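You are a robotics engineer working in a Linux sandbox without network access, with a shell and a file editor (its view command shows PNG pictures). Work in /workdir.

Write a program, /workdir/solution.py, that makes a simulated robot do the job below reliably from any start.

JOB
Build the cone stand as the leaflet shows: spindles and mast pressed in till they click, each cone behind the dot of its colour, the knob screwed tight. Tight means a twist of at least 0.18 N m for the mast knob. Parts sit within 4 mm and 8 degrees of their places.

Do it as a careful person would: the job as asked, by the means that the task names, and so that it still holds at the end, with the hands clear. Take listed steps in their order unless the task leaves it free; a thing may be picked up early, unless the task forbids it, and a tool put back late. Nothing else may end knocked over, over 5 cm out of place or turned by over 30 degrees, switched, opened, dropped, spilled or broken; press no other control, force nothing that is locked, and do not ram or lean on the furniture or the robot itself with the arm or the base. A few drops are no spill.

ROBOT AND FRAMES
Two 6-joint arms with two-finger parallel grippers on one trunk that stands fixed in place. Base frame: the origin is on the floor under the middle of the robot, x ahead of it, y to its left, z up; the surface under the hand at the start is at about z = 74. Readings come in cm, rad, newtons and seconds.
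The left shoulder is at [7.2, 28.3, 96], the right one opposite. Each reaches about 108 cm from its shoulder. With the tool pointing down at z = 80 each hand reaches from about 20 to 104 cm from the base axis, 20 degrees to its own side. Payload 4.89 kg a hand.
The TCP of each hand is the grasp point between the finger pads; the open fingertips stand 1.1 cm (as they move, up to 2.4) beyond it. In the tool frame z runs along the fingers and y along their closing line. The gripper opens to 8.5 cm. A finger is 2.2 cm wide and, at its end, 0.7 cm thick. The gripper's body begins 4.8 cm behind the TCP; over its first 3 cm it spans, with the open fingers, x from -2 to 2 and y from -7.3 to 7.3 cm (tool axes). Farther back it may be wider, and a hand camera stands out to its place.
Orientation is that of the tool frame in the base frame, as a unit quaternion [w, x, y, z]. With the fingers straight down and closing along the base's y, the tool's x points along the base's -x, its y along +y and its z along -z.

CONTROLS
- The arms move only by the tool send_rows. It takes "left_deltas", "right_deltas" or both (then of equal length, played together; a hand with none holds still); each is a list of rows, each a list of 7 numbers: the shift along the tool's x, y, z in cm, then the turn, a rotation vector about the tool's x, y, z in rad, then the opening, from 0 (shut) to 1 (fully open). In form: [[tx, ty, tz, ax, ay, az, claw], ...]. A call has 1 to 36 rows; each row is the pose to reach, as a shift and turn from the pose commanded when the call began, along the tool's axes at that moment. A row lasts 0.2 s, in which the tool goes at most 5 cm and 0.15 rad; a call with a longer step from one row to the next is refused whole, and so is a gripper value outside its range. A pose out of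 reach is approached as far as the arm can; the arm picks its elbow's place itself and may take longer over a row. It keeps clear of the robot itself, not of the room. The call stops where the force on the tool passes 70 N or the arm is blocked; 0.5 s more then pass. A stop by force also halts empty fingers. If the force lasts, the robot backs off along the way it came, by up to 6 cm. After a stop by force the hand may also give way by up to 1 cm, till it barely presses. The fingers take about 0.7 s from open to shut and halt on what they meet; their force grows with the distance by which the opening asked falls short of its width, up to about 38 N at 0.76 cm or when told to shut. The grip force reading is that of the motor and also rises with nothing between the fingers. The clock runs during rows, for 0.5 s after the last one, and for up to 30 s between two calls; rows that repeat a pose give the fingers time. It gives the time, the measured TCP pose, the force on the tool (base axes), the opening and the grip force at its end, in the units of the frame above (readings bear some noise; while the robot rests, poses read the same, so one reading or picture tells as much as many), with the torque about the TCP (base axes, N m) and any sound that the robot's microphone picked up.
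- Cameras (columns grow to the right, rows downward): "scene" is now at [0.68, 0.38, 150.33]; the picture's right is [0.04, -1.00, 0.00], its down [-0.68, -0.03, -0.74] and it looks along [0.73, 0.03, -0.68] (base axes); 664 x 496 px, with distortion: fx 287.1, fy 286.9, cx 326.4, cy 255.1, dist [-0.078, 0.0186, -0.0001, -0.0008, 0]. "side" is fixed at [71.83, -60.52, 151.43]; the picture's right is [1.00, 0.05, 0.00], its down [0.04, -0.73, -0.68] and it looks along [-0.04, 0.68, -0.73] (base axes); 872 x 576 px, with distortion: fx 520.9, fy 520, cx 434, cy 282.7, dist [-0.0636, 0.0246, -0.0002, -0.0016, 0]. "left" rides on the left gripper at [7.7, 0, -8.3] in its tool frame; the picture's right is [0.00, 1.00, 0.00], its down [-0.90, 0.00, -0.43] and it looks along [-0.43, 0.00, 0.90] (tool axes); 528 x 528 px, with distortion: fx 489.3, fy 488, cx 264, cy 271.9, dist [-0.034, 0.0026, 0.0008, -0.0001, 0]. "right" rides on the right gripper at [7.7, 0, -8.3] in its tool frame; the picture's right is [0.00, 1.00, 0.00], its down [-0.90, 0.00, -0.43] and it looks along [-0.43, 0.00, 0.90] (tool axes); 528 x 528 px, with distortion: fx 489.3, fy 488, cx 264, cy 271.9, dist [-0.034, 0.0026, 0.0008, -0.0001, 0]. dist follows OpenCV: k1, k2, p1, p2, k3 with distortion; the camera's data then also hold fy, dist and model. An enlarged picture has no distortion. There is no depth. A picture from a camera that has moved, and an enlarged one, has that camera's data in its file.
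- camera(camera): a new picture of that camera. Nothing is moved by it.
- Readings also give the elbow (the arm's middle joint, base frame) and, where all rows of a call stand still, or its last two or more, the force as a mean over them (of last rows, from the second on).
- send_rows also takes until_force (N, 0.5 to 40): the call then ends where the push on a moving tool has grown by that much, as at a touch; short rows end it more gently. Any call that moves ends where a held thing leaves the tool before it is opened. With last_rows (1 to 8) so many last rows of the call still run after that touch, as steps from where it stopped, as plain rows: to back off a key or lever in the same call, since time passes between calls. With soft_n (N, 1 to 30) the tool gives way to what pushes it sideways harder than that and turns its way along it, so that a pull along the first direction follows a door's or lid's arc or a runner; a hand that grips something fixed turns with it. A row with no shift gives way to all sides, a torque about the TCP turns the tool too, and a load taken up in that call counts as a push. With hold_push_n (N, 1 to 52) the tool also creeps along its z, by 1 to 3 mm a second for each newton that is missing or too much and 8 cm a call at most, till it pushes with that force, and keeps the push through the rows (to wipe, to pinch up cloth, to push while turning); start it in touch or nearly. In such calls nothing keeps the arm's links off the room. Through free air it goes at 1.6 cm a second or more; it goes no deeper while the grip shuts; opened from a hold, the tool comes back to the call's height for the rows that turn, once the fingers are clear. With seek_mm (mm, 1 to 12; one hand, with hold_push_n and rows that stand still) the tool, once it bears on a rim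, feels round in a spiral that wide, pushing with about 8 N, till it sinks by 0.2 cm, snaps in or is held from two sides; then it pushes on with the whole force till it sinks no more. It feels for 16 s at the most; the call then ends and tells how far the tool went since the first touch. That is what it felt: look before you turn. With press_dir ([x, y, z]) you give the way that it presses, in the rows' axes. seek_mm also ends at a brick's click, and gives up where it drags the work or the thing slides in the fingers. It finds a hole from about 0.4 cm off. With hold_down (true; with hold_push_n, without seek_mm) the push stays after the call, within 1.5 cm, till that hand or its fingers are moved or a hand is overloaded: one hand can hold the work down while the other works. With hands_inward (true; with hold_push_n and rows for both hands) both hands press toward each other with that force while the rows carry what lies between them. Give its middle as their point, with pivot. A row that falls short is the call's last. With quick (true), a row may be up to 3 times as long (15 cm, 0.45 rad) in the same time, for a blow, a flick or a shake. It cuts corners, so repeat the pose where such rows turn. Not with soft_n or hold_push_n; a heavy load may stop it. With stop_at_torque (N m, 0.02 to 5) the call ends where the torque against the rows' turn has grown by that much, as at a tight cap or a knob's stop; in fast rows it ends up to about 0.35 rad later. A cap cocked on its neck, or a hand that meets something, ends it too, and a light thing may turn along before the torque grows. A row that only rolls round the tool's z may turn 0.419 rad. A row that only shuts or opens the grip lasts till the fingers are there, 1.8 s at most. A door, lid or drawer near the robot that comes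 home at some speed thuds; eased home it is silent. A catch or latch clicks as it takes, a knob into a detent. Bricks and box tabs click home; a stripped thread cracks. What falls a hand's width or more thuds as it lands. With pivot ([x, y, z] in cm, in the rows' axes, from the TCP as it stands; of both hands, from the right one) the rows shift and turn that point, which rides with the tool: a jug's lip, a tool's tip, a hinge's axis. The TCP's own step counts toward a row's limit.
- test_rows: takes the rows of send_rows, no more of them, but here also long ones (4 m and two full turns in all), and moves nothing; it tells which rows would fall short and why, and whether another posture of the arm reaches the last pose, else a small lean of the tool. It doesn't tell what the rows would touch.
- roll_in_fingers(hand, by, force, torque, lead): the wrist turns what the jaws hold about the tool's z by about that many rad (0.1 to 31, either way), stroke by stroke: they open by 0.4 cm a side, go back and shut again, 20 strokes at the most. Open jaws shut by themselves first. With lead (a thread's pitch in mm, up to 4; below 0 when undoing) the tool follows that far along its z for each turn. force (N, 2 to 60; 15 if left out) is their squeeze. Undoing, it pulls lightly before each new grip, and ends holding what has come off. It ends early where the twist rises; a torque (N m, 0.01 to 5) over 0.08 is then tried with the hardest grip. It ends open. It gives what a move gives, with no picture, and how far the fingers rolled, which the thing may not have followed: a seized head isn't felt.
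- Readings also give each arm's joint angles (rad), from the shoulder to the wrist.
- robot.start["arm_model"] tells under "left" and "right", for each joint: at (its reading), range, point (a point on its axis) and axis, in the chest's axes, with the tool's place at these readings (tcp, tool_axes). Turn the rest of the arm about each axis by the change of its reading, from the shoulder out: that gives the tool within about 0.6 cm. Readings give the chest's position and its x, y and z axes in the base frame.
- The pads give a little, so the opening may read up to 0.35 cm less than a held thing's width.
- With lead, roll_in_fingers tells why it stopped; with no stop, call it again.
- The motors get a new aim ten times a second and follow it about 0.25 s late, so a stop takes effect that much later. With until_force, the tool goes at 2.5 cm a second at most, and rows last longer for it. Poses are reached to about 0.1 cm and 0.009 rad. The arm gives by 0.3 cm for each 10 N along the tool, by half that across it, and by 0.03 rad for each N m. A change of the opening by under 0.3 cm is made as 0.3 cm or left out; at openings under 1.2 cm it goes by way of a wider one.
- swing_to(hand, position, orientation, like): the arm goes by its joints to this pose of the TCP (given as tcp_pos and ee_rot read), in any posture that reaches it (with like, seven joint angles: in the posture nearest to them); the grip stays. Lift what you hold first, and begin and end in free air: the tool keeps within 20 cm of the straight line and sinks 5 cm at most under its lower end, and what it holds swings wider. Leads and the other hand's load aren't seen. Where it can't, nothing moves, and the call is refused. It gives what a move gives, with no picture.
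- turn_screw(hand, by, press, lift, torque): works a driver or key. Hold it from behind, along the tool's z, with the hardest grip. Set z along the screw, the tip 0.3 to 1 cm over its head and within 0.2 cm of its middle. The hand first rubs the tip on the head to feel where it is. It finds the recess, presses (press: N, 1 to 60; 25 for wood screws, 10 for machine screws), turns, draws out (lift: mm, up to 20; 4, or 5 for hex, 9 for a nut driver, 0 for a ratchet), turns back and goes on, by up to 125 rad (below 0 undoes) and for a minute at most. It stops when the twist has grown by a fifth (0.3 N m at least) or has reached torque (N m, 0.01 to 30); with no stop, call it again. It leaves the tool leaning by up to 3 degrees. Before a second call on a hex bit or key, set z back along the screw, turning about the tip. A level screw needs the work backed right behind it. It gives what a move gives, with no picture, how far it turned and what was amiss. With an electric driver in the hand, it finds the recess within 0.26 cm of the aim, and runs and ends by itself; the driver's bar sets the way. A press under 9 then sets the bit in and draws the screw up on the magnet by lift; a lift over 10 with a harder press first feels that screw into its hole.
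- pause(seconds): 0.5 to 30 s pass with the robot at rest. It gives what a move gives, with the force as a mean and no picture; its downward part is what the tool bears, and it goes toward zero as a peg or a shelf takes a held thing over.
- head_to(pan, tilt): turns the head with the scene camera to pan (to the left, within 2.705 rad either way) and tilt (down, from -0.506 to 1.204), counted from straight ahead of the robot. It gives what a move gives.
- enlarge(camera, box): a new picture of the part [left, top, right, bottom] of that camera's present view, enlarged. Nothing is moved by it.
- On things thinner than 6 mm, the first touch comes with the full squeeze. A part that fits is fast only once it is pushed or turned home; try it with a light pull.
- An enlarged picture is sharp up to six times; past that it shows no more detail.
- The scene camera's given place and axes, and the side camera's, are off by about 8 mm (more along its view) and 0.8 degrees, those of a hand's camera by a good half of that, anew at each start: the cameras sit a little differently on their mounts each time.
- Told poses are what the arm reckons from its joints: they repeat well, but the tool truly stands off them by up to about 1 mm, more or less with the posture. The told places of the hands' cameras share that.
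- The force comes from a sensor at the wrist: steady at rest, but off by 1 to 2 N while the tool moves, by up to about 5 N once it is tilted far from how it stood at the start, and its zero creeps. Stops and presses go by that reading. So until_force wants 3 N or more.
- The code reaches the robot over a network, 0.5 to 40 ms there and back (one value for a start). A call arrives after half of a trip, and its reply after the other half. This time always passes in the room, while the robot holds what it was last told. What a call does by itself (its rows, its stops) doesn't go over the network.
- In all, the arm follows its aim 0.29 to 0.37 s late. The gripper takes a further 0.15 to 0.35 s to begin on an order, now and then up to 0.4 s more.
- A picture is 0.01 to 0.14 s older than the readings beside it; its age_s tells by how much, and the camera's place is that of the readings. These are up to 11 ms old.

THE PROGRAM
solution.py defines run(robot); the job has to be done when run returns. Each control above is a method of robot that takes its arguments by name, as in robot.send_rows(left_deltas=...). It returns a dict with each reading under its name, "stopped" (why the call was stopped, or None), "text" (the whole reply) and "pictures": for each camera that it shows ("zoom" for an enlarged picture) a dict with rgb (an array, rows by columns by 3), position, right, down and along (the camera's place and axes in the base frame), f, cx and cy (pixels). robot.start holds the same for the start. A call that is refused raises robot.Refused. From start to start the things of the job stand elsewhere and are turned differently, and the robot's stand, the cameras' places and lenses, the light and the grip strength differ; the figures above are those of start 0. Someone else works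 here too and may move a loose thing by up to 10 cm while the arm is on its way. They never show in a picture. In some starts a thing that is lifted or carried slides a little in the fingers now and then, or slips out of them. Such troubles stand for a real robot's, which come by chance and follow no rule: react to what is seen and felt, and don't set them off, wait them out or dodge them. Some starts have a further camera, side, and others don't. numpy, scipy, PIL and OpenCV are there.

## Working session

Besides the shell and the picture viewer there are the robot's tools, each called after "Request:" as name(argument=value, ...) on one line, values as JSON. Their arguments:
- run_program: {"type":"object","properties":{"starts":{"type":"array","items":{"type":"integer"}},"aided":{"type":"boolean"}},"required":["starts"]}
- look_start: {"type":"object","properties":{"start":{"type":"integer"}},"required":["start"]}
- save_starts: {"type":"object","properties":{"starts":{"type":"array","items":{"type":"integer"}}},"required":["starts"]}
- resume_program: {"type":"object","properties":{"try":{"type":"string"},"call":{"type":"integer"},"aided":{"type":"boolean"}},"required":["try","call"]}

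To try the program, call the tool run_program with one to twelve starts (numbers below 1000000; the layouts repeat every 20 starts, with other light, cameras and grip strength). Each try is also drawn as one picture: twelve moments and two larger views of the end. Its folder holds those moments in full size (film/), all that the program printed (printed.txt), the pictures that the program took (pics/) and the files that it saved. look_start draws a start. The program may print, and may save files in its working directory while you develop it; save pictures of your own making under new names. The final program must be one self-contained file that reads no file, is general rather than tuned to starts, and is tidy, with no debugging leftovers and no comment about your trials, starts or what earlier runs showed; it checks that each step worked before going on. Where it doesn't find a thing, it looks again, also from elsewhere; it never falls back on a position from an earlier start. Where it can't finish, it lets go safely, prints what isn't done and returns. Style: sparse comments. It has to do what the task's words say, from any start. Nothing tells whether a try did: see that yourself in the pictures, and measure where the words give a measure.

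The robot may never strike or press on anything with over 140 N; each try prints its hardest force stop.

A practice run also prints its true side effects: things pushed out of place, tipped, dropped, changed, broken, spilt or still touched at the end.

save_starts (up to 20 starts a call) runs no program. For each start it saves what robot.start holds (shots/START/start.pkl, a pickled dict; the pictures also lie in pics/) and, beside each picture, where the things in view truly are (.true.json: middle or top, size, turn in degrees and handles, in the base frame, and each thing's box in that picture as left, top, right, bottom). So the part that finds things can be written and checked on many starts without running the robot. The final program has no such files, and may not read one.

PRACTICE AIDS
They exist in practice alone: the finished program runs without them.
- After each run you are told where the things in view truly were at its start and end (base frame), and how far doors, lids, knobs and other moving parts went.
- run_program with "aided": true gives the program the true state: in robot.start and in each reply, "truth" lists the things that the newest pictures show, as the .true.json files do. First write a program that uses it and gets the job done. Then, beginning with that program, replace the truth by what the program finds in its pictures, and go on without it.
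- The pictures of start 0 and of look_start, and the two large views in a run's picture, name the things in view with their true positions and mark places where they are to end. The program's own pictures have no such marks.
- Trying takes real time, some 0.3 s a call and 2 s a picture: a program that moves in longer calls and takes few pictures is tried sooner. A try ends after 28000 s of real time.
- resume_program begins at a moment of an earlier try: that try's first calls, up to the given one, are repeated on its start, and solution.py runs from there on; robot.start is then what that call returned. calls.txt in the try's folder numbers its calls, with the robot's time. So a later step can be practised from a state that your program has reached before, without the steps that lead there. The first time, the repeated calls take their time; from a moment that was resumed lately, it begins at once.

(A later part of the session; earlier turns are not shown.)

```bash
cd /workdir; ls; wc -l src/*.py; cat src/d_hand.py
```

```text
cal
dev.py
devtail.py
ed.py
lg
lib0.py
lib1.py
mk.py
mont.py
pics
runs
shots
solution.py
src
src_old
src_v2
src_v3
start0
t_blk.py
t_cal.py
t_calf.py
t_close.py
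t_col.py
t_dims.py
t_drop.py
t_ex.py
t_find.py
t_fp.py
t_hand.py
t_hold.py
t_hold2.py
t_hunt.py
t_left.py
t_ly.py
t_map.py
t_mast.py
t_mast2.py
t_pad.py
t_padlog.py
t_plan.py
t_sc.py
t_search.py
t_show.py
t_stock.py
t_why.py
t_x.py
v
x_drop.py
x_pad.py
x_pop.py
  103 src/a_geometry.py
  283 src/b_shapes.py
  278 src/c_vision.py
  179 src/d_hand.py
  130 src/e_table.py
  216 src/f_scene.py
  477 src/g_builder.py
 1666 total


# The arms

ROLL_LIMIT = 2.8
LINK_SKIN = 6.5 * np.vstack([-UP, circle(0.7, -0.7, 6), circle(1, 0, 8)])


class Hand:
    def __init__(self, robot, side):
        self.robot, self.side, self.reply = robot, side, robot.start
        self.opening = min(self.width, FULL_OPENING)
        self.mount, self.mat_tone = MOUNT, None
        self.load, self.grip, self.hold = None, None, None
        self.sounds = []

        model = robot.start['arm_model'][side]
        joints, tcp = (np.array(model[key]) + robot.start['chest position'] for key in ('point', 'tcp'))
        across = np.array(model['axis'][1]) * np.sign(model['axis'][1][1])
        axis = np.array(model['tool_axes'])[:, 2]
        self.shoulder = joints[0]
        self.links = norm(np.cross(joints[[3, 4]] - joints[[1, 3]], across))
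        self.wrist_aside = (joints[5] - joints[0]) @ across
        self.wrist_ahead = (tcp - joints[5]) @ unit(np.cross(axis, across))
        self.tool_length = (tcp - joints[5]) @ axis
        self.home = Pose([42, 50 * np.sign(self.shoulder[1]), self.shoulder[2] + 13], DOWN)

    def read(self, name):
        return np.array(self.reply[f'{self.side}_{name}'], float)

    @property
    def pose(self):
        return Pose(self.read('tcp_pos'), Rotation.from_quat(np.roll(self.read('ee_rot'), -1)).as_matrix())

    @property
    def width(self):
        return float(self.read('gripper_width'))

    @property
    def clicked(self):
        return self.sounds[-1:] in (['snap'], ['click'])

    def carried(self, tool):
        return [(self.load.shape, tool @ self.hold)] if self.load else []

    def joints(self, pose):
        """The wrist's three joints for a tool pose, from the tool back, and the arm's heading."""
        wrist = pose.p - self.tool_length * pose.axis
        x, y, _ = wrist - self.shoulder
        heading = np.arctan2(y, x) - np.arcsin(self.wrist_aside / max(np.hypot(x, y), 15))
        across = np.array([-np.sin(heading), np.cos(heading), 0])
        knuckle = wrist - self.wrist_ahead * unit(np.cross(pose.axis, across))
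        return wrist, knuckle, knuckle - self.wrist_aside * across, heading

    def spare_reach(self, pose):
        return self.links.sum() - norm(self.joints(pose)[2] - self.shoulder)

    def roll(self, pose):
        wrist, knuckle = self.joints(pose)[:2]
        x, y, _ = (knuckle - wrist) @ pose.R
        return np.arctan2(y, x)

    def within_reach(self, pose, spare=0.5):
        while (lack := spare - self.spare_reach(pose)) > 0:
            pose = pose.shifted(-(lack + 0.05) * unit((pose.p - self.shoulder) * FLAT))
        return pose

    def body(self, pose, jaws):
        """Points on the fingers, the gripper, the wrist and the forearm."""
        wrist, knuckle, end, _ = self.joints(pose)
        reach, (upper, fore) = end - self.shoulder, self.links
        along = min((upper ** 2 - fore ** 2) / (2 * norm(reach)) + norm(reach) / 2, upper)
        upward = unit(UP - unit(reach) * unit(reach)[2])
        elbow = self.shoulder + along * unit(reach) + np.sqrt(upper ** 2 - along ** 2) * upward
        chain = [(wrist + 5 * pose.axis, wrist, 2), (wrist, knuckle, 4), (knuckle, end, 5), (end, elbow, 12)]
        links = (np.vstack([np.linspace(*link) for link in chain])[:, None] + LINK_SKIN).reshape(-1, 3)
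        return np.vstack([pose.place(jaws.skin), pose.place(PALM.skin), links])

    def path(self, start, end):
        """Poses a row apart. The tool turns the way that keeps the wrist within its range."""
        ends = []
        for pose in start, end:
            lean = swing(-UP, pose.axis)
            level, heading = turn(-lean) @ pose.R @ DOWN, self.joints(pose)[3]
            ends.append(np.r_[pose.p, lean, heading + wrap(np.arctan2(level[1, 0], level[0, 0]) - heading)])
        change = ends[1] - ends[0]
        count = int(max(norm(change[:3]) / 3.5, (norm(change[3:6]) + abs(change[6])) / 0.135)) + 1
        states = np.linspace(*ends, count + 1)[1:]
        return [self.within_reach(Pose(s[:3], turn(s[3:6]) @ spin(s[6]) @ DOWN)) for s in states]

    def send(self, steps, openings=None, **options):
        """Plays steps, each a shift and a rotation vector in the tool's axes. Tells whether the call was stopped."""
        openings = np.full(len(steps), self.opening) if openings is None else openings
        rows = np.c_[np.array(steps, float), openings / FULL_OPENING]
        try:
            self.reply = self.robot.send_rows(**{f'{self.side}_deltas': rows.tolist()}, **options)
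        except self.robot.Refused as refusal:
            raise Trouble(f'a move was refused: {refusal}') from refusal
        for text in self.reply['text'].splitlines():
            if text.startswith('heard'):
                self.sounds += re.findall('snap|click|pop|crack', text)
        return self.reply['stopped'] is not None

    def follow(self, poses, **options):
        back = self.pose.inverse()
        steps = [back @ pose for pose in poses]
        return self.send([np.r_[step.p, rotvec(step.R)] for step in steps], **options)

    def go(self, goal):
        for _ in range(5):
            poses = self.path(self.pose, goal)
            if self.follow(poses[:21] + poses[:21][-1:] * 2):
                raise Trouble(f'the {self.side} hand was stopped: {self.reply["stopped"]}')
            if len(poses) <= 21 and norm(self.pose.p - poses[-1].p) < 0.6:
                return
        raise Trouble(f'the {self.side} hand does not get where it should')

    def settle(self, goal, point=(0, 0, 0), within=0.08):
        """Goes to goal and corrects till the given point of the tool is where it should be."""
        for _ in range(3):
            error = goal.place(point) - self.pose.place(point)
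            if norm(rotvec(goal.R @ self.pose.R.T)) > 0.011 or norm(error) > 1:
                self.go(goal)
            elif norm(error * [1, 1, 0.3]) > within:
                self.follow([self.pose.shifted(error)] * 3)
        if norm((goal.place(point) - self.pose.place(point)) * FLAT) > 0.4:
            raise Trouble(f'the {self.side} hand does not reach its aim')

    def rise(self, z):
        if self.pose.p[2] < z - 0.7:
            self.go(self.pose.at_height(z))

    def lower(self, z, force=5, gently=0.6):
        """Sinks straight to z, slowly over the last stretch, or till it touches. Gives how far it fell short."""
        for _ in range(3):
            pose = self.pose
            drop = pose.p[2] - z
            if drop <= 0:
                break
            fast = max(drop - gently, 0)
            depths = np.r_[np.linspace(0, fast, int(np.ceil(fast / 2)) + 1)[1:],
                           np.linspace(fast, drop, int(np.ceil((drop - fast) / 0.15)) + 1)[1:], drop]
            self.follow([pose.raised(-depth) for depth in depths], until_force=force)
            if 'left the tool' not in (self.reply['stopped'] or '') or self.read('wrist_force')[2] > force / 2:
                break
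        return self.pose.p[2] - z

    def press(self, force, rows=8, way=-UP, **options):
        self.send(np.zeros((rows, 6)), hold_push_n=force, press_dir=(way @ self.pose.R).tolist(), **options)

    def is_fast(self):
        """Pulls lightly, and tells whether the held part stays where it is."""
        z = self.pose.p[2]
        self.press(3.5, rows=5, way=UP)
        return self.pose.p[2] - z < 0.7

    def roll_by(self, angle, **options):
        angles = np.linspace(0, angle, int(abs(angle) / 0.41) + 2)
        self.send([(0, 0, 0, 0, 0, a) for a in [*angles[1:], angle]], **options)

    def set_opening(self, opening):
        if opening != self.opening:
            self.opening = opening
            for _ in range(3):
                if not self.send(np.zeros((1, 6))):
                    break

    def squeeze(self, opening):
        """Closes slowly on a soft part, which a quick grip would bounce off."""
        start, self.opening = self.opening, opening
        for openings in np.linspace(start, opening, 8)[[*range(1, 8), 7, 7]], np.full(2, opening):
            self.send(np.zeros((len(openings), 6)), openings)

    def look(self):
        view = View(self, self.robot.camera(camera=self.side)['pictures'][self.side])
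        green = (view.tones[..., 0] < -0.1) & (view.tones[..., 1] < 0.1)
        if self.mat_tone is None and green.any():
            self.mat_tone = np.median(view.tones[green], 0)
        return view
```

```bash
cd /workdir; cat src/e_table.py
```

```text
# Obstacles and grips

CELL, CORNER, CELLS = 0.25, np.array([20., -85.]), np.array([420, 680])
THIN_TRAY, THICK_TRAY = 0.85, 1.7


def cells(points):
    index = np.clip(np.rint((points[..., :2] - CORNER) / CELL).astype(int), 0, CELLS - 1)
    return index[..., 0], index[..., 1]


def disc(radius):
    return cv2.getStructuringElement(cv2.MORPH_ELLIPSE, (2 * round(radius / CELL) + 1,) * 2)


class Table:
    """Where the mat is bare, where something flat lies on it, and where the leaflet rises."""

    def __init__(self, views, base):
        self.z = base.p[2]
        self.points = np.dstack([np.moveaxis(np.indices(CELLS), 0, -1) * CELL + CORNER, np.full(CELLS, self.z)])
        self.seen, self.mat, self.white = np.zeros((3, *CELLS))
        self.under_base = BASE.contains(base.local(self.points), 0.8)
        self.thickness, self.covered = np.full(CELLS, THICK_TRAY), None
        self.add(views)

        paper = self.covered & (self.white > 0.5 * self.seen) & ~BASE.contains(base.local(self.points), 1.5)
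        paper = cv2.morphologyEx(cv2.morphologyEx(np.uint8(paper), cv2.MORPH_OPEN, disc(0.5)), cv2.MORPH_CLOSE, disc(2))
        labels = ndimage.label(paper)[0]
        paper = (labels > 0) & (np.bincount(labels.ravel())[labels] * CELL ** 2 > 120)
        behind = np.maximum.accumulate(paper, 0).cumsum(0) * CELL
        self.leaflet = np.where(behind > 0, np.minimum(1 + 1.8 * behind, 27), 0)

    def add(self, views):
        for view in views:
            pixels = view.project(self.points)
            shown = view.framed(pixels) & (sample(view.past_fingers(), pixels) > 0.5)
            smooth = cv2.medianBlur(np.uint8(view.mask('mat')), 7)
            self.seen += shown
            self.mat += shown & (sample(smooth, pixels) > 0)
            self.white += shown & (sample(view.mask('white'), pixels) > 0.5)
        covered = np.uint8((self.mat <= np.minimum(0.15 * self.seen, 1)) & ~self.under_base)
        covered = cv2.morphologyEx(covered, cv2.MORPH_CLOSE, disc(0.25))
        self.covered = (covered & cv2.dilate(cv2.morphologyEx(covered, cv2.MORPH_OPEN, disc(2)), disc(1))) > 0

    def mark_thin(self, spots):
        """Takes what lies round these spots for the thin tray."""
        for spot in spots:
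            self.thickness[norm((self.points - spot) * FLAT) < 12] = THIN_TRAY

    def heights(self, floor=0.):
        """Flat things count as high as a tray, unless a part that rests on one at height floor shows them lower."""
        flat = np.minimum(self.thickness, floor - self.z) if floor > self.z + 0.4 else self.thickness
        return np.float32(self.z + np.maximum(self.covered * flat, self.leaflet))


class Relief:
    """The height of all that is in the way, widened by a few margins."""
    MARGINS = 0, 0.25, 0.75, 1.5, 2.75

    def __init__(self, heights, bodies):
        for shape, pose in bodies:
            skin = pose.place(shape.skin)
            np.maximum.at(heights, cells(skin), skin[:, 2])
        self.layers = np.dstack([cv2.dilate(heights, disc(margin)) for margin in self.MARGINS])

    def depth(self, points):
        return (self.layers[cells(points)] - points[:, 2:]).max(0)

    def clearance(self, points, margin):
        return -self.depth(points)[self.MARGINS.index(margin)]


def rate(hand, kind, pose, grip, tool, relief, extra_play=0.):
    """The cost of gripping or letting go of a part at this pose, and the lift that keeps the fingers off the ground."""
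    lean = angle_between(tool.axis, -UP)
    if lean > 1.3 or abs(tool.R[2, 1]) > 0.3:
        return np.inf, 0
    spare, roll = hand.spare_reach(tool.raised(max(kind.entry, 4) + 1.5)), abs(hand.roll(tool))
    if spare < 0.7 or roll > ROLL_LIMIT - 0.3 * lean:
        return np.inf, 0
    depth = relief.depth(hand.body(tool, fingers(grip.width, grip.opening)))
    lift = max(0, depth[0] + 0.1)
    overlap = grip.depth * np.cos(lean) + 1.1 * np.sin(lean) + 0.15 * kind.width - 0.45
    if lift > (kind.play if pose.axis[2] > 0.9 else max(overlap, kind.play)) + extra_play:
        return np.inf, 0
    crowding = np.clip(depth[1:] - lift, 0, 0.5) @ [16, 8, 3, 0.8]
    strain = 0.25 * max(0, 3 - spare) + 0.01 * norm(tool.p - hand.shoulder) + 0.15 * roll
    return crowding + 2 * lift + 5 * lean + 20 * abs(tool.R[2, 1]) + strain, lift


def ways_to_take(hands, part, grips, relief):
    """The grips that have room, the best first: each as its cost, the hand, the grip and the part's turn."""
    ways, poses = [], [part.pose @ turned for turned in part.kind.alike]
    for hand, grip in itertools.product(hands, grips):
        costs = []
        for pose in poses:
            tool = pose @ grip.pose
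            tried = sum(norm(tool.p - old.p) < 1.5 and abs(tool.R[:, 1] @ old.R[:, 1]) > 0.85 for old in part.tried_grips)
            costs.append(rate(hand, part.kind, pose, grip, tool, relief, 0.08)[0] + 3 * tried)
        lever = norm((part.pose.place(grip.point) - part.middle) * FLAT)
        cost = min(costs) + 0.4 * lever + 3.5 * (grip.opening - grip.width < 1.5)
        if cost < np.inf:
            ways.append((cost, hand, grip, part.kind.alike[int(np.argmin(costs))]))
    return sorted(ways, key=first)


def best_release(hand, kind, grip, hold, goals, relief, screwing=False):
    """The cost of the best of these goals, and its number. Screwing wants an upright tool that is wound back."""
    costs, back = [], hold.inverse()
    for goal in goals:
        tool = goal @ back
        cost = rate(hand, kind, goal, grip, tool, relief, 0.4)[0]
        if screwing:
            cost += 2 * (ROLL_LIMIT - hand.roll(tool)) if angle_between(tool.axis, -UP) < 0.1 else np.inf
        costs.append(cost)
    return min(costs), int(np.argmin(costs))


def best_way(ways, kind, goals, relief, screwing=False):
    """Of the ways to take a part, the one that also suits one of the goals best, or None."""
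    least, best = np.inf, None
    for cost, hand, grip, turned in ways:
        if cost + 0.8 < least:
            cost += best_release(hand, kind, grip, grip.pose.inverse(), goals, relief, screwing)[0]
            if cost < least:
                least, best = cost, (hand, grip, turned)
    return best
```

```bash
cd /workdir; cat src/g_builder.py
```

```text
# The job

SURVEY = (48, -30), (68, -30), (68, 30), (48, 30), (48, 0), (66, 0)
WIDE_SURVEY = (58, 48), (76, 16), (58, 14), (36, 20), (36, -20), (58, -14), (76, -16), (58, -52)
HUNT = list(itertools.product((56, 82), (-50, -25, 0, 25, 50), [0]))
CALIBRATION = (0, 0, -0.35), (-1.2, 0, -0.1), (0, 0.35, 0), (1.2, 0, -0.1), (0, -0.35, 0)
TIGHT, KNOB_PUSH, THREAD_PITCH, THREAD_TURNS = 0.24, 5.5, 0.1, 6


class Builder:
    def __init__(self, robot):
        self.hands, self.scene = [Hand(robot, side) for side in ('left', 'right')], Scene()
        self.high = self.hands[0].home.p[2]

    # Looking round

    def park(self, but=None):
        for hand in self.hands:
            if hand is not but and norm(hand.pose.p - hand.home.p) > 1:
                hand.rise(self.high - 7)
                hand.go(hand.home)

    def overview(self, hand, x, y, yaw=0):
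        self.park(but=hand)
        hand.rise(self.high - 7)
        hand.opening = hand.opening if hand.load else FULL_OPENING
        hand.go(Pose([x, y, self.high + 6 * bool(hand.load)], spin(yaw) @ DOWN))
        return hand.look()

    def look_from_two_sides(self, point, hand=None, steeply=False):
        hand = hand or max(self.hands, key=lambda h: h.spare_reach(Pose(point, DOWN)) + 10 * (h.pose.p[0] > 45))
        back, aside, yaw = (-1, 0, 1.1) if steeply else (8, 9, 0.6)
        return [self.overview(hand, point[0] - back, point[1] + aside * side, -yaw * side) for side in (1, -1)]

    def calibrate(self, hand):
        """Finds how the camera sits on the hand from several views of the base, and gives those views."""
        self.park(but=hand)
        start, views = self.scene.base, []
        middle = start.place(BASE_MARKS.mean(0))
        heading = spin(hand.joints(Pose(middle, DOWN))[3])
        for yaw, aside, ahead in CALIBRATION:
            axes = heading @ turn([aside, ahead, 0]) @ spin(yaw) @ DOWN @ MOUNT.R
            pose = Pose(middle, axes) @ Pose(-35 * UP) @ MOUNT.inverse()
            hand.go(pose.at_height(max(pose.p[2], start.p[2] + 24.5)))
            views.append(hand.look())

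        def unpack(x):
            return MOUNT @ Pose(x[:3], turn(x[3:6])), Pose(start.p + x[6:9], spin(x[9]) @ start.R)

        def errors(x):
            mount, base = unpack(x)
            misses = [view.project(base.place(BASE_MARKS), view.tool @ mount) - pixels for view, pixels in marks]
            return np.r_[np.ravel(misses), x[:3] / 3, x[3:6] / 0.03]

        base = start
        for shifts in square_grid(1, 1), [0], [0]:
            marks = []
            for view in views:
                best = max((fit(BASE, base.shifted(shift), [view], [1, 1, 1, 0.01, 0.01, 0.02],
                                widths=WIDE, seen=0.6) for shift in shifts), key=lambda s: s.match)
                if best.match > 0.48:
                    marks.append((view, view.project(best.pose.place(BASE_MARKS))))
            if len(marks) < 4:
                return []
            result = least_squares(errors, np.zeros(10), loss='soft_l1', f_scale=0.5)
            hand.mount, base = unpack(result.x)
        self.scene.set_base(base)
        return views if np.std(result.fun) < 0.5 else []

    def survey(self):
        """Maps the table, calibrates both cameras, finds the parts, and gives its views."""
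        for hand in self.hands:
            hand.rise(self.high)
        views = [self.overview(self.hands[y < 0], x, y) for x, y in SURVEY]
        fresh, close_views, waiting = views[::-1], [], list(self.hands)
        for spot in WIDE_SURVEY:
            if self.scene.find_base(fresh, TABLE_MIDDLE, 60):
                while waiting and (new := self.calibrate(waiting[0])):
                    close_views, waiting = close_views + new, waiting[1:]
            if not waiting:
                self.scene.take_stock(views, close_views)
                return views, close_views
            fresh = [self.overview(self.hands[y < 0], x, y) for x, y in (SURVEY[-1], spot)]
            views += fresh
        raise GiveUp('the base was not found')

    def hunt(self, part):
        """Looks for a part, first where it was last seen, then over the whole table; the second time from higher up."""
        scene, kind, again = self.scene, part.kind, part.hunts > 0
        part.hunts += 1
        lacking, near = len(scene.missing(kind)), TABLE_MIDDLE if part.last_seen is None else part.last_seen
        for spot in [near, *sorted(np.array(HUNT, float), key=lambda spot: norm(spot - near))]:
            views = self.look_from_two_sides(spot, steeply=again)
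            scene.table.add(views)
            if spot is near:
                scene.review(views, near)
            scene.find(kind, views, spot, 22, [0.6], [0, *kind.rests])
            if len(scene.missing(kind)) == lacking and (again or spot is near):
                floors = [0.6, CONE_TOP, PLATE + SHOULDER] if kind in (MAST, GUIDE, KNOB) else [0.6, 4]
                scene.find(kind, views, spot, 16, floors, [0, *kind.rests, 0.4, 0.8, 1.2, 1.5])
            if len(scene.missing(kind)) < lacking:
                return

    def refind_base(self, hand=None):
        for steeply in False, True:
            views = self.look_from_two_sides(self.scene.base.p, hand, steeply)
            for view in views:
                if self.scene.find_base([view], self.scene.base.p, 16, view.hand.carried(view.tool)):
                    return
        raise GiveUp('the base was not found')

    # Moving parts

    def travel(self, hand, goal):
        """Goes to goal over the top of all that is in the way."""
        self.park(but=hand)
        relief, jaws, start = self.scene.relief(), fingers(hand.opening, hand.opening), hand.pose

        def body(tool):
            return np.vstack([hand.body(tool, jaws), *(pose.place(shape.skin) for shape, pose in hand.carried(tool))])

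        z = self.scene.table.z + 11.5 + max(pose.p[2] - body(pose)[:, 2].min() for pose in (start, goal))
        while True:
            up, over = (hand.within_reach(pose.at_height(max(z, pose.p[2]))) for pose in (start, goal))
            if z > self.high + 8 or all(relief.clearance(body(pose), 1.5) > 1.2 for pose in [up, *hand.path(up, over)]):
                break
            z += 1.5
        hand.rise(up.p[2])
        hand.go(over)
        if over.p[2] > goal.p[2] + 1:
            hand.go(goal)

    def ways_to_take(self, part):
        relief = self.scene.relief_round(part)
        return (part.upright and ways_to_take(self.hands, part, part.kind.grips(upright=True), relief)
                or ways_to_take(self.hands, part, part.kind.grips(upright=False), relief))

    def take(self, part, hand, grip, turned):
        scene, kind = self.scene, part.kind
        part.pose = part.pose @ turned

        def above(height):
            tool = part.pose @ grip.pose
            tips = tool.place(fingers(grip.width, grip.opening).skin)[:, 2].min()
            return hand.within_reach(tool.raised(height - tips))

        hand.opening = grip.opening
        part.tried_grips.append(part.pose @ grip.pose)
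        self.travel(hand, above(max(part.span[1] + 5, scene.table.z + 11.5)))
        views = [hand.look()]
        scene.examine(part, views)
        hand.settle(hand.within_reach((part.pose @ grip.pose).at_height(hand.pose.p[2])), within=0.3)
        hand.lower(above(part.span[1] + 0.8).p[2], force=7, gently=0)
        scene.examine(part, [*views, hand.look()])

        tool = part.pose @ grip.pose
        cost, lift = rate(hand, kind, part.pose, grip, tool, scene.relief_round(part), 0.15)
        if cost == np.inf:
            raise Trouble(f'there is no room to grip the {kind.name}')
        hand.settle(tool.at_height(hand.pose.p[2]))
        if hand.lower(tool.p[2] + lift) > 0.3:
            raise Trouble(f'the fingers met something beside the {kind.name}')
        if kind.squeeze:
            hand.squeeze(kind.squeeze)
        else:
            hand.set_opening(0.)
        if not grip.fits(hand.width):
            raise Trouble(f'the {kind.name} is not between the fingers')

        # The flat fingers centre the part and square it to their faces.
        seen = hand.pose.inverse() @ part.pose
        R = pitch(rotvec(seen.R @ grip.pose.R)[1]) @ grip.pose.R.T
        hand.load, hand.grip, hand.hold = part, grip, Pose(seen.place(grip.point) * [1, 0, 1] - R @ grip.point, R)
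        part.lose(part.middle)

    def check_hold(self, hand, view):
        """Makes sure that the part is still held, and follows it where it has slid in the fingers."""
        kind, held = hand.load.kind, view.tool @ hand.hold
        best = follow_slide(kind.held, held, view.tool.place((fingertip(hand.width) - hand.grip.depth) * UP), view)
        if hand.width < 0.3 or (kind is PAD and tint(kind.shape, best.pose, view) < 0.5):
            hand.load.lose(held.p)
            hand.load = None
            raise Trouble(f'the {kind.name} is no longer held')
        if best.match > 0.25:
            hand.hold = view.tool.inverse() @ best.pose

    def carry(self, hand, goals, hover, screwing=False):
        """Brings the held part above the best of the goals and gives that goal's number."""
        kind, relief = hand.load.kind, self.scene.relief(self.scene.seated_on(goals[0]))
        cost, best = best_release(hand, kind, hand.grip, hand.hold, goals, relief, screwing)
        if cost == np.inf:
            raise Trouble(f'the {kind.name} cannot be put in as it is held')
        self.travel(hand, (goals[best] @ hand.hold.inverse()).raised(hover))
        return best

    def let_go(self, hand):
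        part = hand.load
        part.pose, hand.load = hand.pose @ hand.hold, None
        hand.set_opening(hand.grip.opening)
        hand.rise(max(hand.pose.p[2] + 3, part.span[1] + 5.5))

    def set_down(self, hand, goals):
        goal = goals[self.carry(hand, goals, 4)]
        self.check_hold(hand, hand.look())
        tool = goal @ hand.hold.inverse()
        hand.go(tool.raised(3))
        hand.lower(tool.p[2] - 0.3, force=4, gently=1.2)
        self.let_go(hand)

    def move_aside(self, part, ways):
        """Puts the part on the bare mat, standing if that can be done. Tells whether there was a way."""
        relief = self.scene.relief([part])
        for goals in self.scene.resting_places(part.kind) if ways else ():
            if way := best_way(ways, part.kind, goals, relief):
                self.take(part, *way)
                self.set_down(way[0], goals)
                return True
        return False

    def make_room(self, part):
        """Has a part that the fingers cannot get at looked for anew; if it is still there, moves a neighbour."""
        scene = self.scene
        for other in sorted(scene.loose(), key=lambda other: norm((other.middle - part.middle) * FLAT)):
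            near = other is not part and norm((other.middle - part.middle) * FLAT) < 9 + part.shape.radius
            if near and scene.doubts(part.middle) and self.move_aside(other, self.ways_to_take(other)):
                return
        scene.doubt(part)

    def recover(self):
        """Gets both hands empty and clear after a step has gone wrong."""
        for hand in self.hands:
            if norm(hand.pose.p - hand.home.p) < 1 and not hand.load:
                continue
            with contextlib.suppress(Trouble):
                if hand.load:
                    hand.send(np.zeros((3, 6)))
                    self.check_hold(hand, hand.look())
                    kind, relief = hand.load.kind, self.scene.relief()
                    for goals in self.scene.resting_places(kind):
                        if best_release(hand, kind, hand.grip, hand.hold, goals, relief)[0] < np.inf:
                            self.set_down(hand, goals)
                            break
            with contextlib.suppress(Trouble):
                if hand.load:
                    part, hand.load = hand.load, None
                    part.lose((hand.pose @ hand.hold).p)
                    if hand.width > 0.3:
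                        hand.lower(self.scene.table.z + 3, force=4)
                hand.set_opening(max(hand.opening, min(hand.width + 1.5, FULL_OPENING)))
                hand.rise(min(hand.pose.p[2] + 10, self.high))

    # Putting together

    def insert(self, hand, goal, attempt):
        """Lowers the held part onto its seat, feeling for the way in where it catches. Tells whether it went in."""
        kind, tool = hand.load.kind, goal @ hand.hold.inverse()
        z = tool.p[2]
        lift = rate(hand, kind, goal, hand.grip, tool, self.scene.relief(self.scene.seated_on(goal)), 0.4)[1]
        hand.sounds.clear()
        hand.settle(tool.raised(kind.entry + 0.8), hand.hold.p)
        if kind is KNOB:
            return self.start_thread(hand, z, attempt)
        if hand.lower(z + kind.entry - 0.6, gently=2) < 0.3:
            hand.lower(z + lift - 0.2)
        for reach in (5, 9) if kind is not PAD else ():
            if hand.pose.p[2] - z > (0.7 if kind.clicks else 0.4) and hand.width > 0.3 and not hand.clicked:
                hand.press(8, rows=2, seek_mm=reach)
                hand.lower(z - 0.2)
        entered = hand.pose.p[2] - z < kind.entry - (0.5 if kind.clicks else 1.2) and hand.width > 0.3
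        if not (kind.clicks and entered):
            return entered or hand.clicked
        for force in (15, 21) if kind is MAST or attempt else (16,):
            if not hand.clicked:
                hand.press(force)
        return hand.clicked or kind is MAST or attempt > 1 or hand.is_fast()

    def push_home(self, part):
        """Presses on a part's top, round the spindle or mast that it is on. Gives the hand that did it."""
        kind = part.kind
        ways = ways_to_take(self.hands, part, kind.pushes(), self.scene.relief_round(part))
        if not ways:
            raise Trouble(f'the {kind.name} cannot be pushed home')
        _, hand, push, turned = ways[0]
        tool = part.pose @ turned @ push.pose
        hand.opening = push.opening
        self.travel(hand, hand.within_reach(tool.raised(kind.entry + 1.5)))
        hand.settle(tool.raised(kind.entry + 1.5))
        hand.lower(tool.p[2] - 0.1, force=8, gently=1.5)
        if kind.clicks or kind is KNOB:
            hand.press(32)
        hand.rise(hand.pose.p[2] + kind.entry + 2)
        hand.set_opening(kind.width + 2.5)
        return hand

    def sits(self, hand, part, seat):
        part.pose, view = self.scene.base @ seat, hand.look()
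        goal = self.scene.track_base(view) @ seat
        sighting = fit(part.shape, goal, [view], slack(part.kind, goal, 0.1, 0.25), self.scene.bodies(but=[part]))
        off = sighting.pose.place(part.shape.middle) - goal.place(part.shape.middle)
        return sighting.match > 0.3 and norm(off * FLAT) < 0.35 and abs(off[2]) < 0.35

    def finish(self, part, seat, hand=None):
        """Sees that the part sits in its place. It is pushed home unless the given hand finds it there."""
        part.pose = self.scene.base @ seat
        if not (hand and self.sits(hand, part, seat)) and not self.sits(self.push_home(part), part, seat):
            part.lose(part.middle)
            raise Trouble(f'the {part.kind.name} does not sit in its place')
        part.seat = seat
        self.scene.set_base(self.scene.base)

    def start_thread(self, hand, z, attempt):
        """Sets the knob on the stud and gives it a first turn. Tells whether the thread has taken it."""
        hand.lower(z + 0.3, force=4, gently=2)
        if attempt:
            hand.press(KNOB_PUSH, rows=2, seek_mm=3)
        hand.press(KNOB_PUSH - 1, rows=3)
        axis = hand.hold.place(hand.grip.point) * FLAT
        angles = np.arange(0.14, max(hand.roll(hand.pose) + ROLL_LIMIT, 0.2), 0.14)[:36]
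        hand.send([np.r_[axis - spin(a) @ axis, 0, 0, a] for a in angles], hold_push_n=KNOB_PUSH - 1)
        return hand.width > 0.3 and (attempt > 2 or hand.is_fast())

    def regrip(self, hand, point):
        """Lets go of the knob, winds the wrist back and grips again at point. Gives how far the knob drew the hand."""
        hand.set_opening(KNOB.width + 1.2)
        hand.send([(0, 0, -0.3, 0, 0, 0)])
        hand.roll_by(hand.roll(hand.pose) - ROLL_LIMIT)
        hand.settle(Pose(point, turn(swing(hand.pose.axis, -UP)) @ hand.pose.R))
        hand.set_opening(0.)
        if not hand.grip.fits(hand.width):
            raise Trouble('the knob is not on the mast')
        closing = hand.pose.R[:, 1]
        return (hand.pose.p - point) @ closing * closing

    def tighten(self, hand):
        """Turns in small steps till the knob is tight, the wrist ends or the fingers slide. Gives turn and twist."""
        zero = hand.read('torque')[2]
        hand.press(KNOB_PUSH, rows=3, hold_down=True)
        zero, height = (zero + hand.read('torque')[2]) / 2, hand.pose.p[2]
        turned, twist, twists = 0, 0, [0] * 4
        while twist < TIGHT and hand.roll(hand.pose) > 0.3 - ROLL_LIMIT and hand.pose.p[2] > height - 0.3:
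            angle = np.clip(1.2 * (TIGHT - twists[-1]), 0.04, 0.3)
            hand.send([(0, 0, 0, 0, 0, angle)] * 3, hold_push_n=KNOB_PUSH, hold_down=True)
            twists.append(hand.read('torque')[2] - zero)
            turned, twist = turned + angle, max(np.mean(twists[-2:]), np.mean(twists[-4:]) + 0.025)
        return turned, twist

    def screw(self, hand, goal, to_go):
        """Runs the knob down stroke by stroke, by an angle of about to_go, and tightens it.

        The hand presses throughout, since the twist alone would spring the mast from its catch."""
        part, hand.load, twist = hand.load, None, 0
        centre = ((hand.pose @ hand.hold).p + goal.p) / 2 * FLAT + (goal @ hand.grip.pose).raised(0.15).p * UP
        part.lose(goal.p)
        while twist < TIGHT:
            if to_go < -45:
                raise Trouble('the knob does not tighten')
            centre += self.regrip(hand, centre + max(to_go, 0) / (2 * np.pi) * THREAD_PITCH * UP)
            turned = min(hand.roll(hand.pose) + ROLL_LIMIT, to_go - 4)
            if turned > 1.5:
                hand.roll_by(turned, hold_push_n=KNOB_PUSH)
            else:
                turned, twist = self.tighten(hand)
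            to_go -= max(turned, 2 * (twist < TIGHT))
        hand.set_opening(hand.grip.opening)
        hand.rise(hand.pose.p[2] + 6)

    def bring_in(self, hand, seats):
        """Carries the held part to the handiest of these like seats and inserts it. Gives that seat and its pose."""
        scene, kind = self.scene, hand.load.kind
        for attempt in range(5):
            seat = seats[self.carry(hand, [scene.base @ seat for seat in seats], kind.entry + 2, kind is KNOB)]
            view = hand.look()
            self.check_hold(hand, view)
            try:
                goal = scene.track_base(view, hand.carried(view.tool)) @ seat
            except BaseMoved:
                self.refind_base(hand)
                continue
            if self.insert(hand, goal, attempt):
                return seat, goal
        raise Trouble(f'the {kind.name} does not go in')

    def put_in(self, part, seat, ways):
        """Takes the part and fits it. Tells whether there was a way to."""
        scene, kind, screwing = self.scene, part.kind, part.kind is KNOB
        seats = [seat @ turned for turned in kind.alike]
        off = (scene.base @ seat).local(part.pose.p)
        in_place = part.upright and norm(off * FLAT) < 0.5 and not kind.clicks
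        if in_place and not screwing:
            self.finish(part, seat)
            return True
        goals = [scene.base @ turned for turned in seats]
        way = best_way(ways, kind, goals, scene.relief([part, *scene.seated_on(goals[0])]), screwing)
        if way is None:
            return False
        hand, goal = way[0], scene.base @ seat
        self.take(part, *way)
        if not in_place:
            seat, goal = self.bring_in(hand, seats)
        if screwing:
            self.screw(hand, goal, 0 if in_place else 2 * np.pi * THREAD_TURNS - 5)
            sound = 'pop' not in hand.sounds[-1:]
        else:
            sound = hand.clicked or not kind.clicks
            self.let_go(hand)
        self.finish(part, seat, hand if sound else None)
        return True

    def advance(self, places):
        """Does one thing toward filling these places: finds a part, fits one, or makes one easier to take."""
        scene = self.scene
        for part in scene.parts:
            if part.pose is None and part.hunts == 0:
                return self.hunt(part)
        blocked = []
        for kind, seat in places:
            for part in sorted(scene.loose(kind), key=lambda part: norm(part.middle - scene.base.place(seat.p))):
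                if part not in blocked:
                    ways = self.ways_to_take(part)
                    direct = ways if part.upright or kind.clicks else []
                    if self.put_in(part, seat, direct) or self.move_aside(part, ways):
                        return
                    blocked.append(part)
        if blocked:
            return self.make_room(blocked[0])
        part = min((part for kind, _ in places for part in scene.missing(kind)), key=lambda part: part.hunts)
        if part.hunts > 1:
            raise GiveUp(f'the {part.kind.name} was not found')
        self.hunt(part)

    def fill(self, places):
        for _ in range(16 + 4 * len(places)):
            places = [(kind, seat) for kind, seat in places
                      if all(part.kind is not kind for part in self.scene.seated_on(self.scene.base @ seat))]
            if not places:
                return
            try:
                self.advance(places)
            except GiveUp:
                raise
            except Trouble as trouble:
                self.recover()
                if isinstance(trouble, BaseMoved):
                    self.refind_base()
        raise GiveUp(f'the {places[0][0].name} would not go into its place')

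    def dot_colours(self, views):
        dots = self.scene.base.place(BASE_MARKS[3:6])
        votes = {colour: sum(sample(view.mask(colour), view.project(dots)) for view in views) for colour in CONE_COLOURS}
        return max(itertools.permutations(CONE_COLOURS), key=lambda order: sum(votes[c][k] for k, c in enumerate(order)))

    def build(self):
        views, close_views = self.survey()
        cones = [CONES[colour] for colour in self.dot_colours(close_views)]
        for part in self.scene.parts:
            if part.pose is None:
                self.hunt(part)
        self.scene.note_supports()
        self.scene.first_views = views + close_views
        for kinds, z in ([SPINDLE] * 3, 0.4), ([PAD] * 3, PLATE), ([HOLDER] * 3, PLATE + 0.6), (cones, PLATE + 0.6):
            self.fill([(kind, Pose((*hole, z))) for kind, hole in zip(kinds, HOLES)])
        for kind, z in (MAST, 0), (GUIDE, SHOULDER), (KNOB, SHOULDER + GUIDE.length):
            self.fill([(kind, Pose((*SOCKET, PLATE + z), spin(-np.pi / 2)))])


def run(robot):
    builder = Builder(robot)
    try:
        builder.build()
    except Trouble as trouble:
        left = ', '.join(part.kind.name for part in builder.scene.parts if part.seat is None)
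        print(f'Not finished: {trouble}. Not in place: {left}.')
        builder.recover()
    with contextlib.suppress(Trouble):
        builder.park()
```

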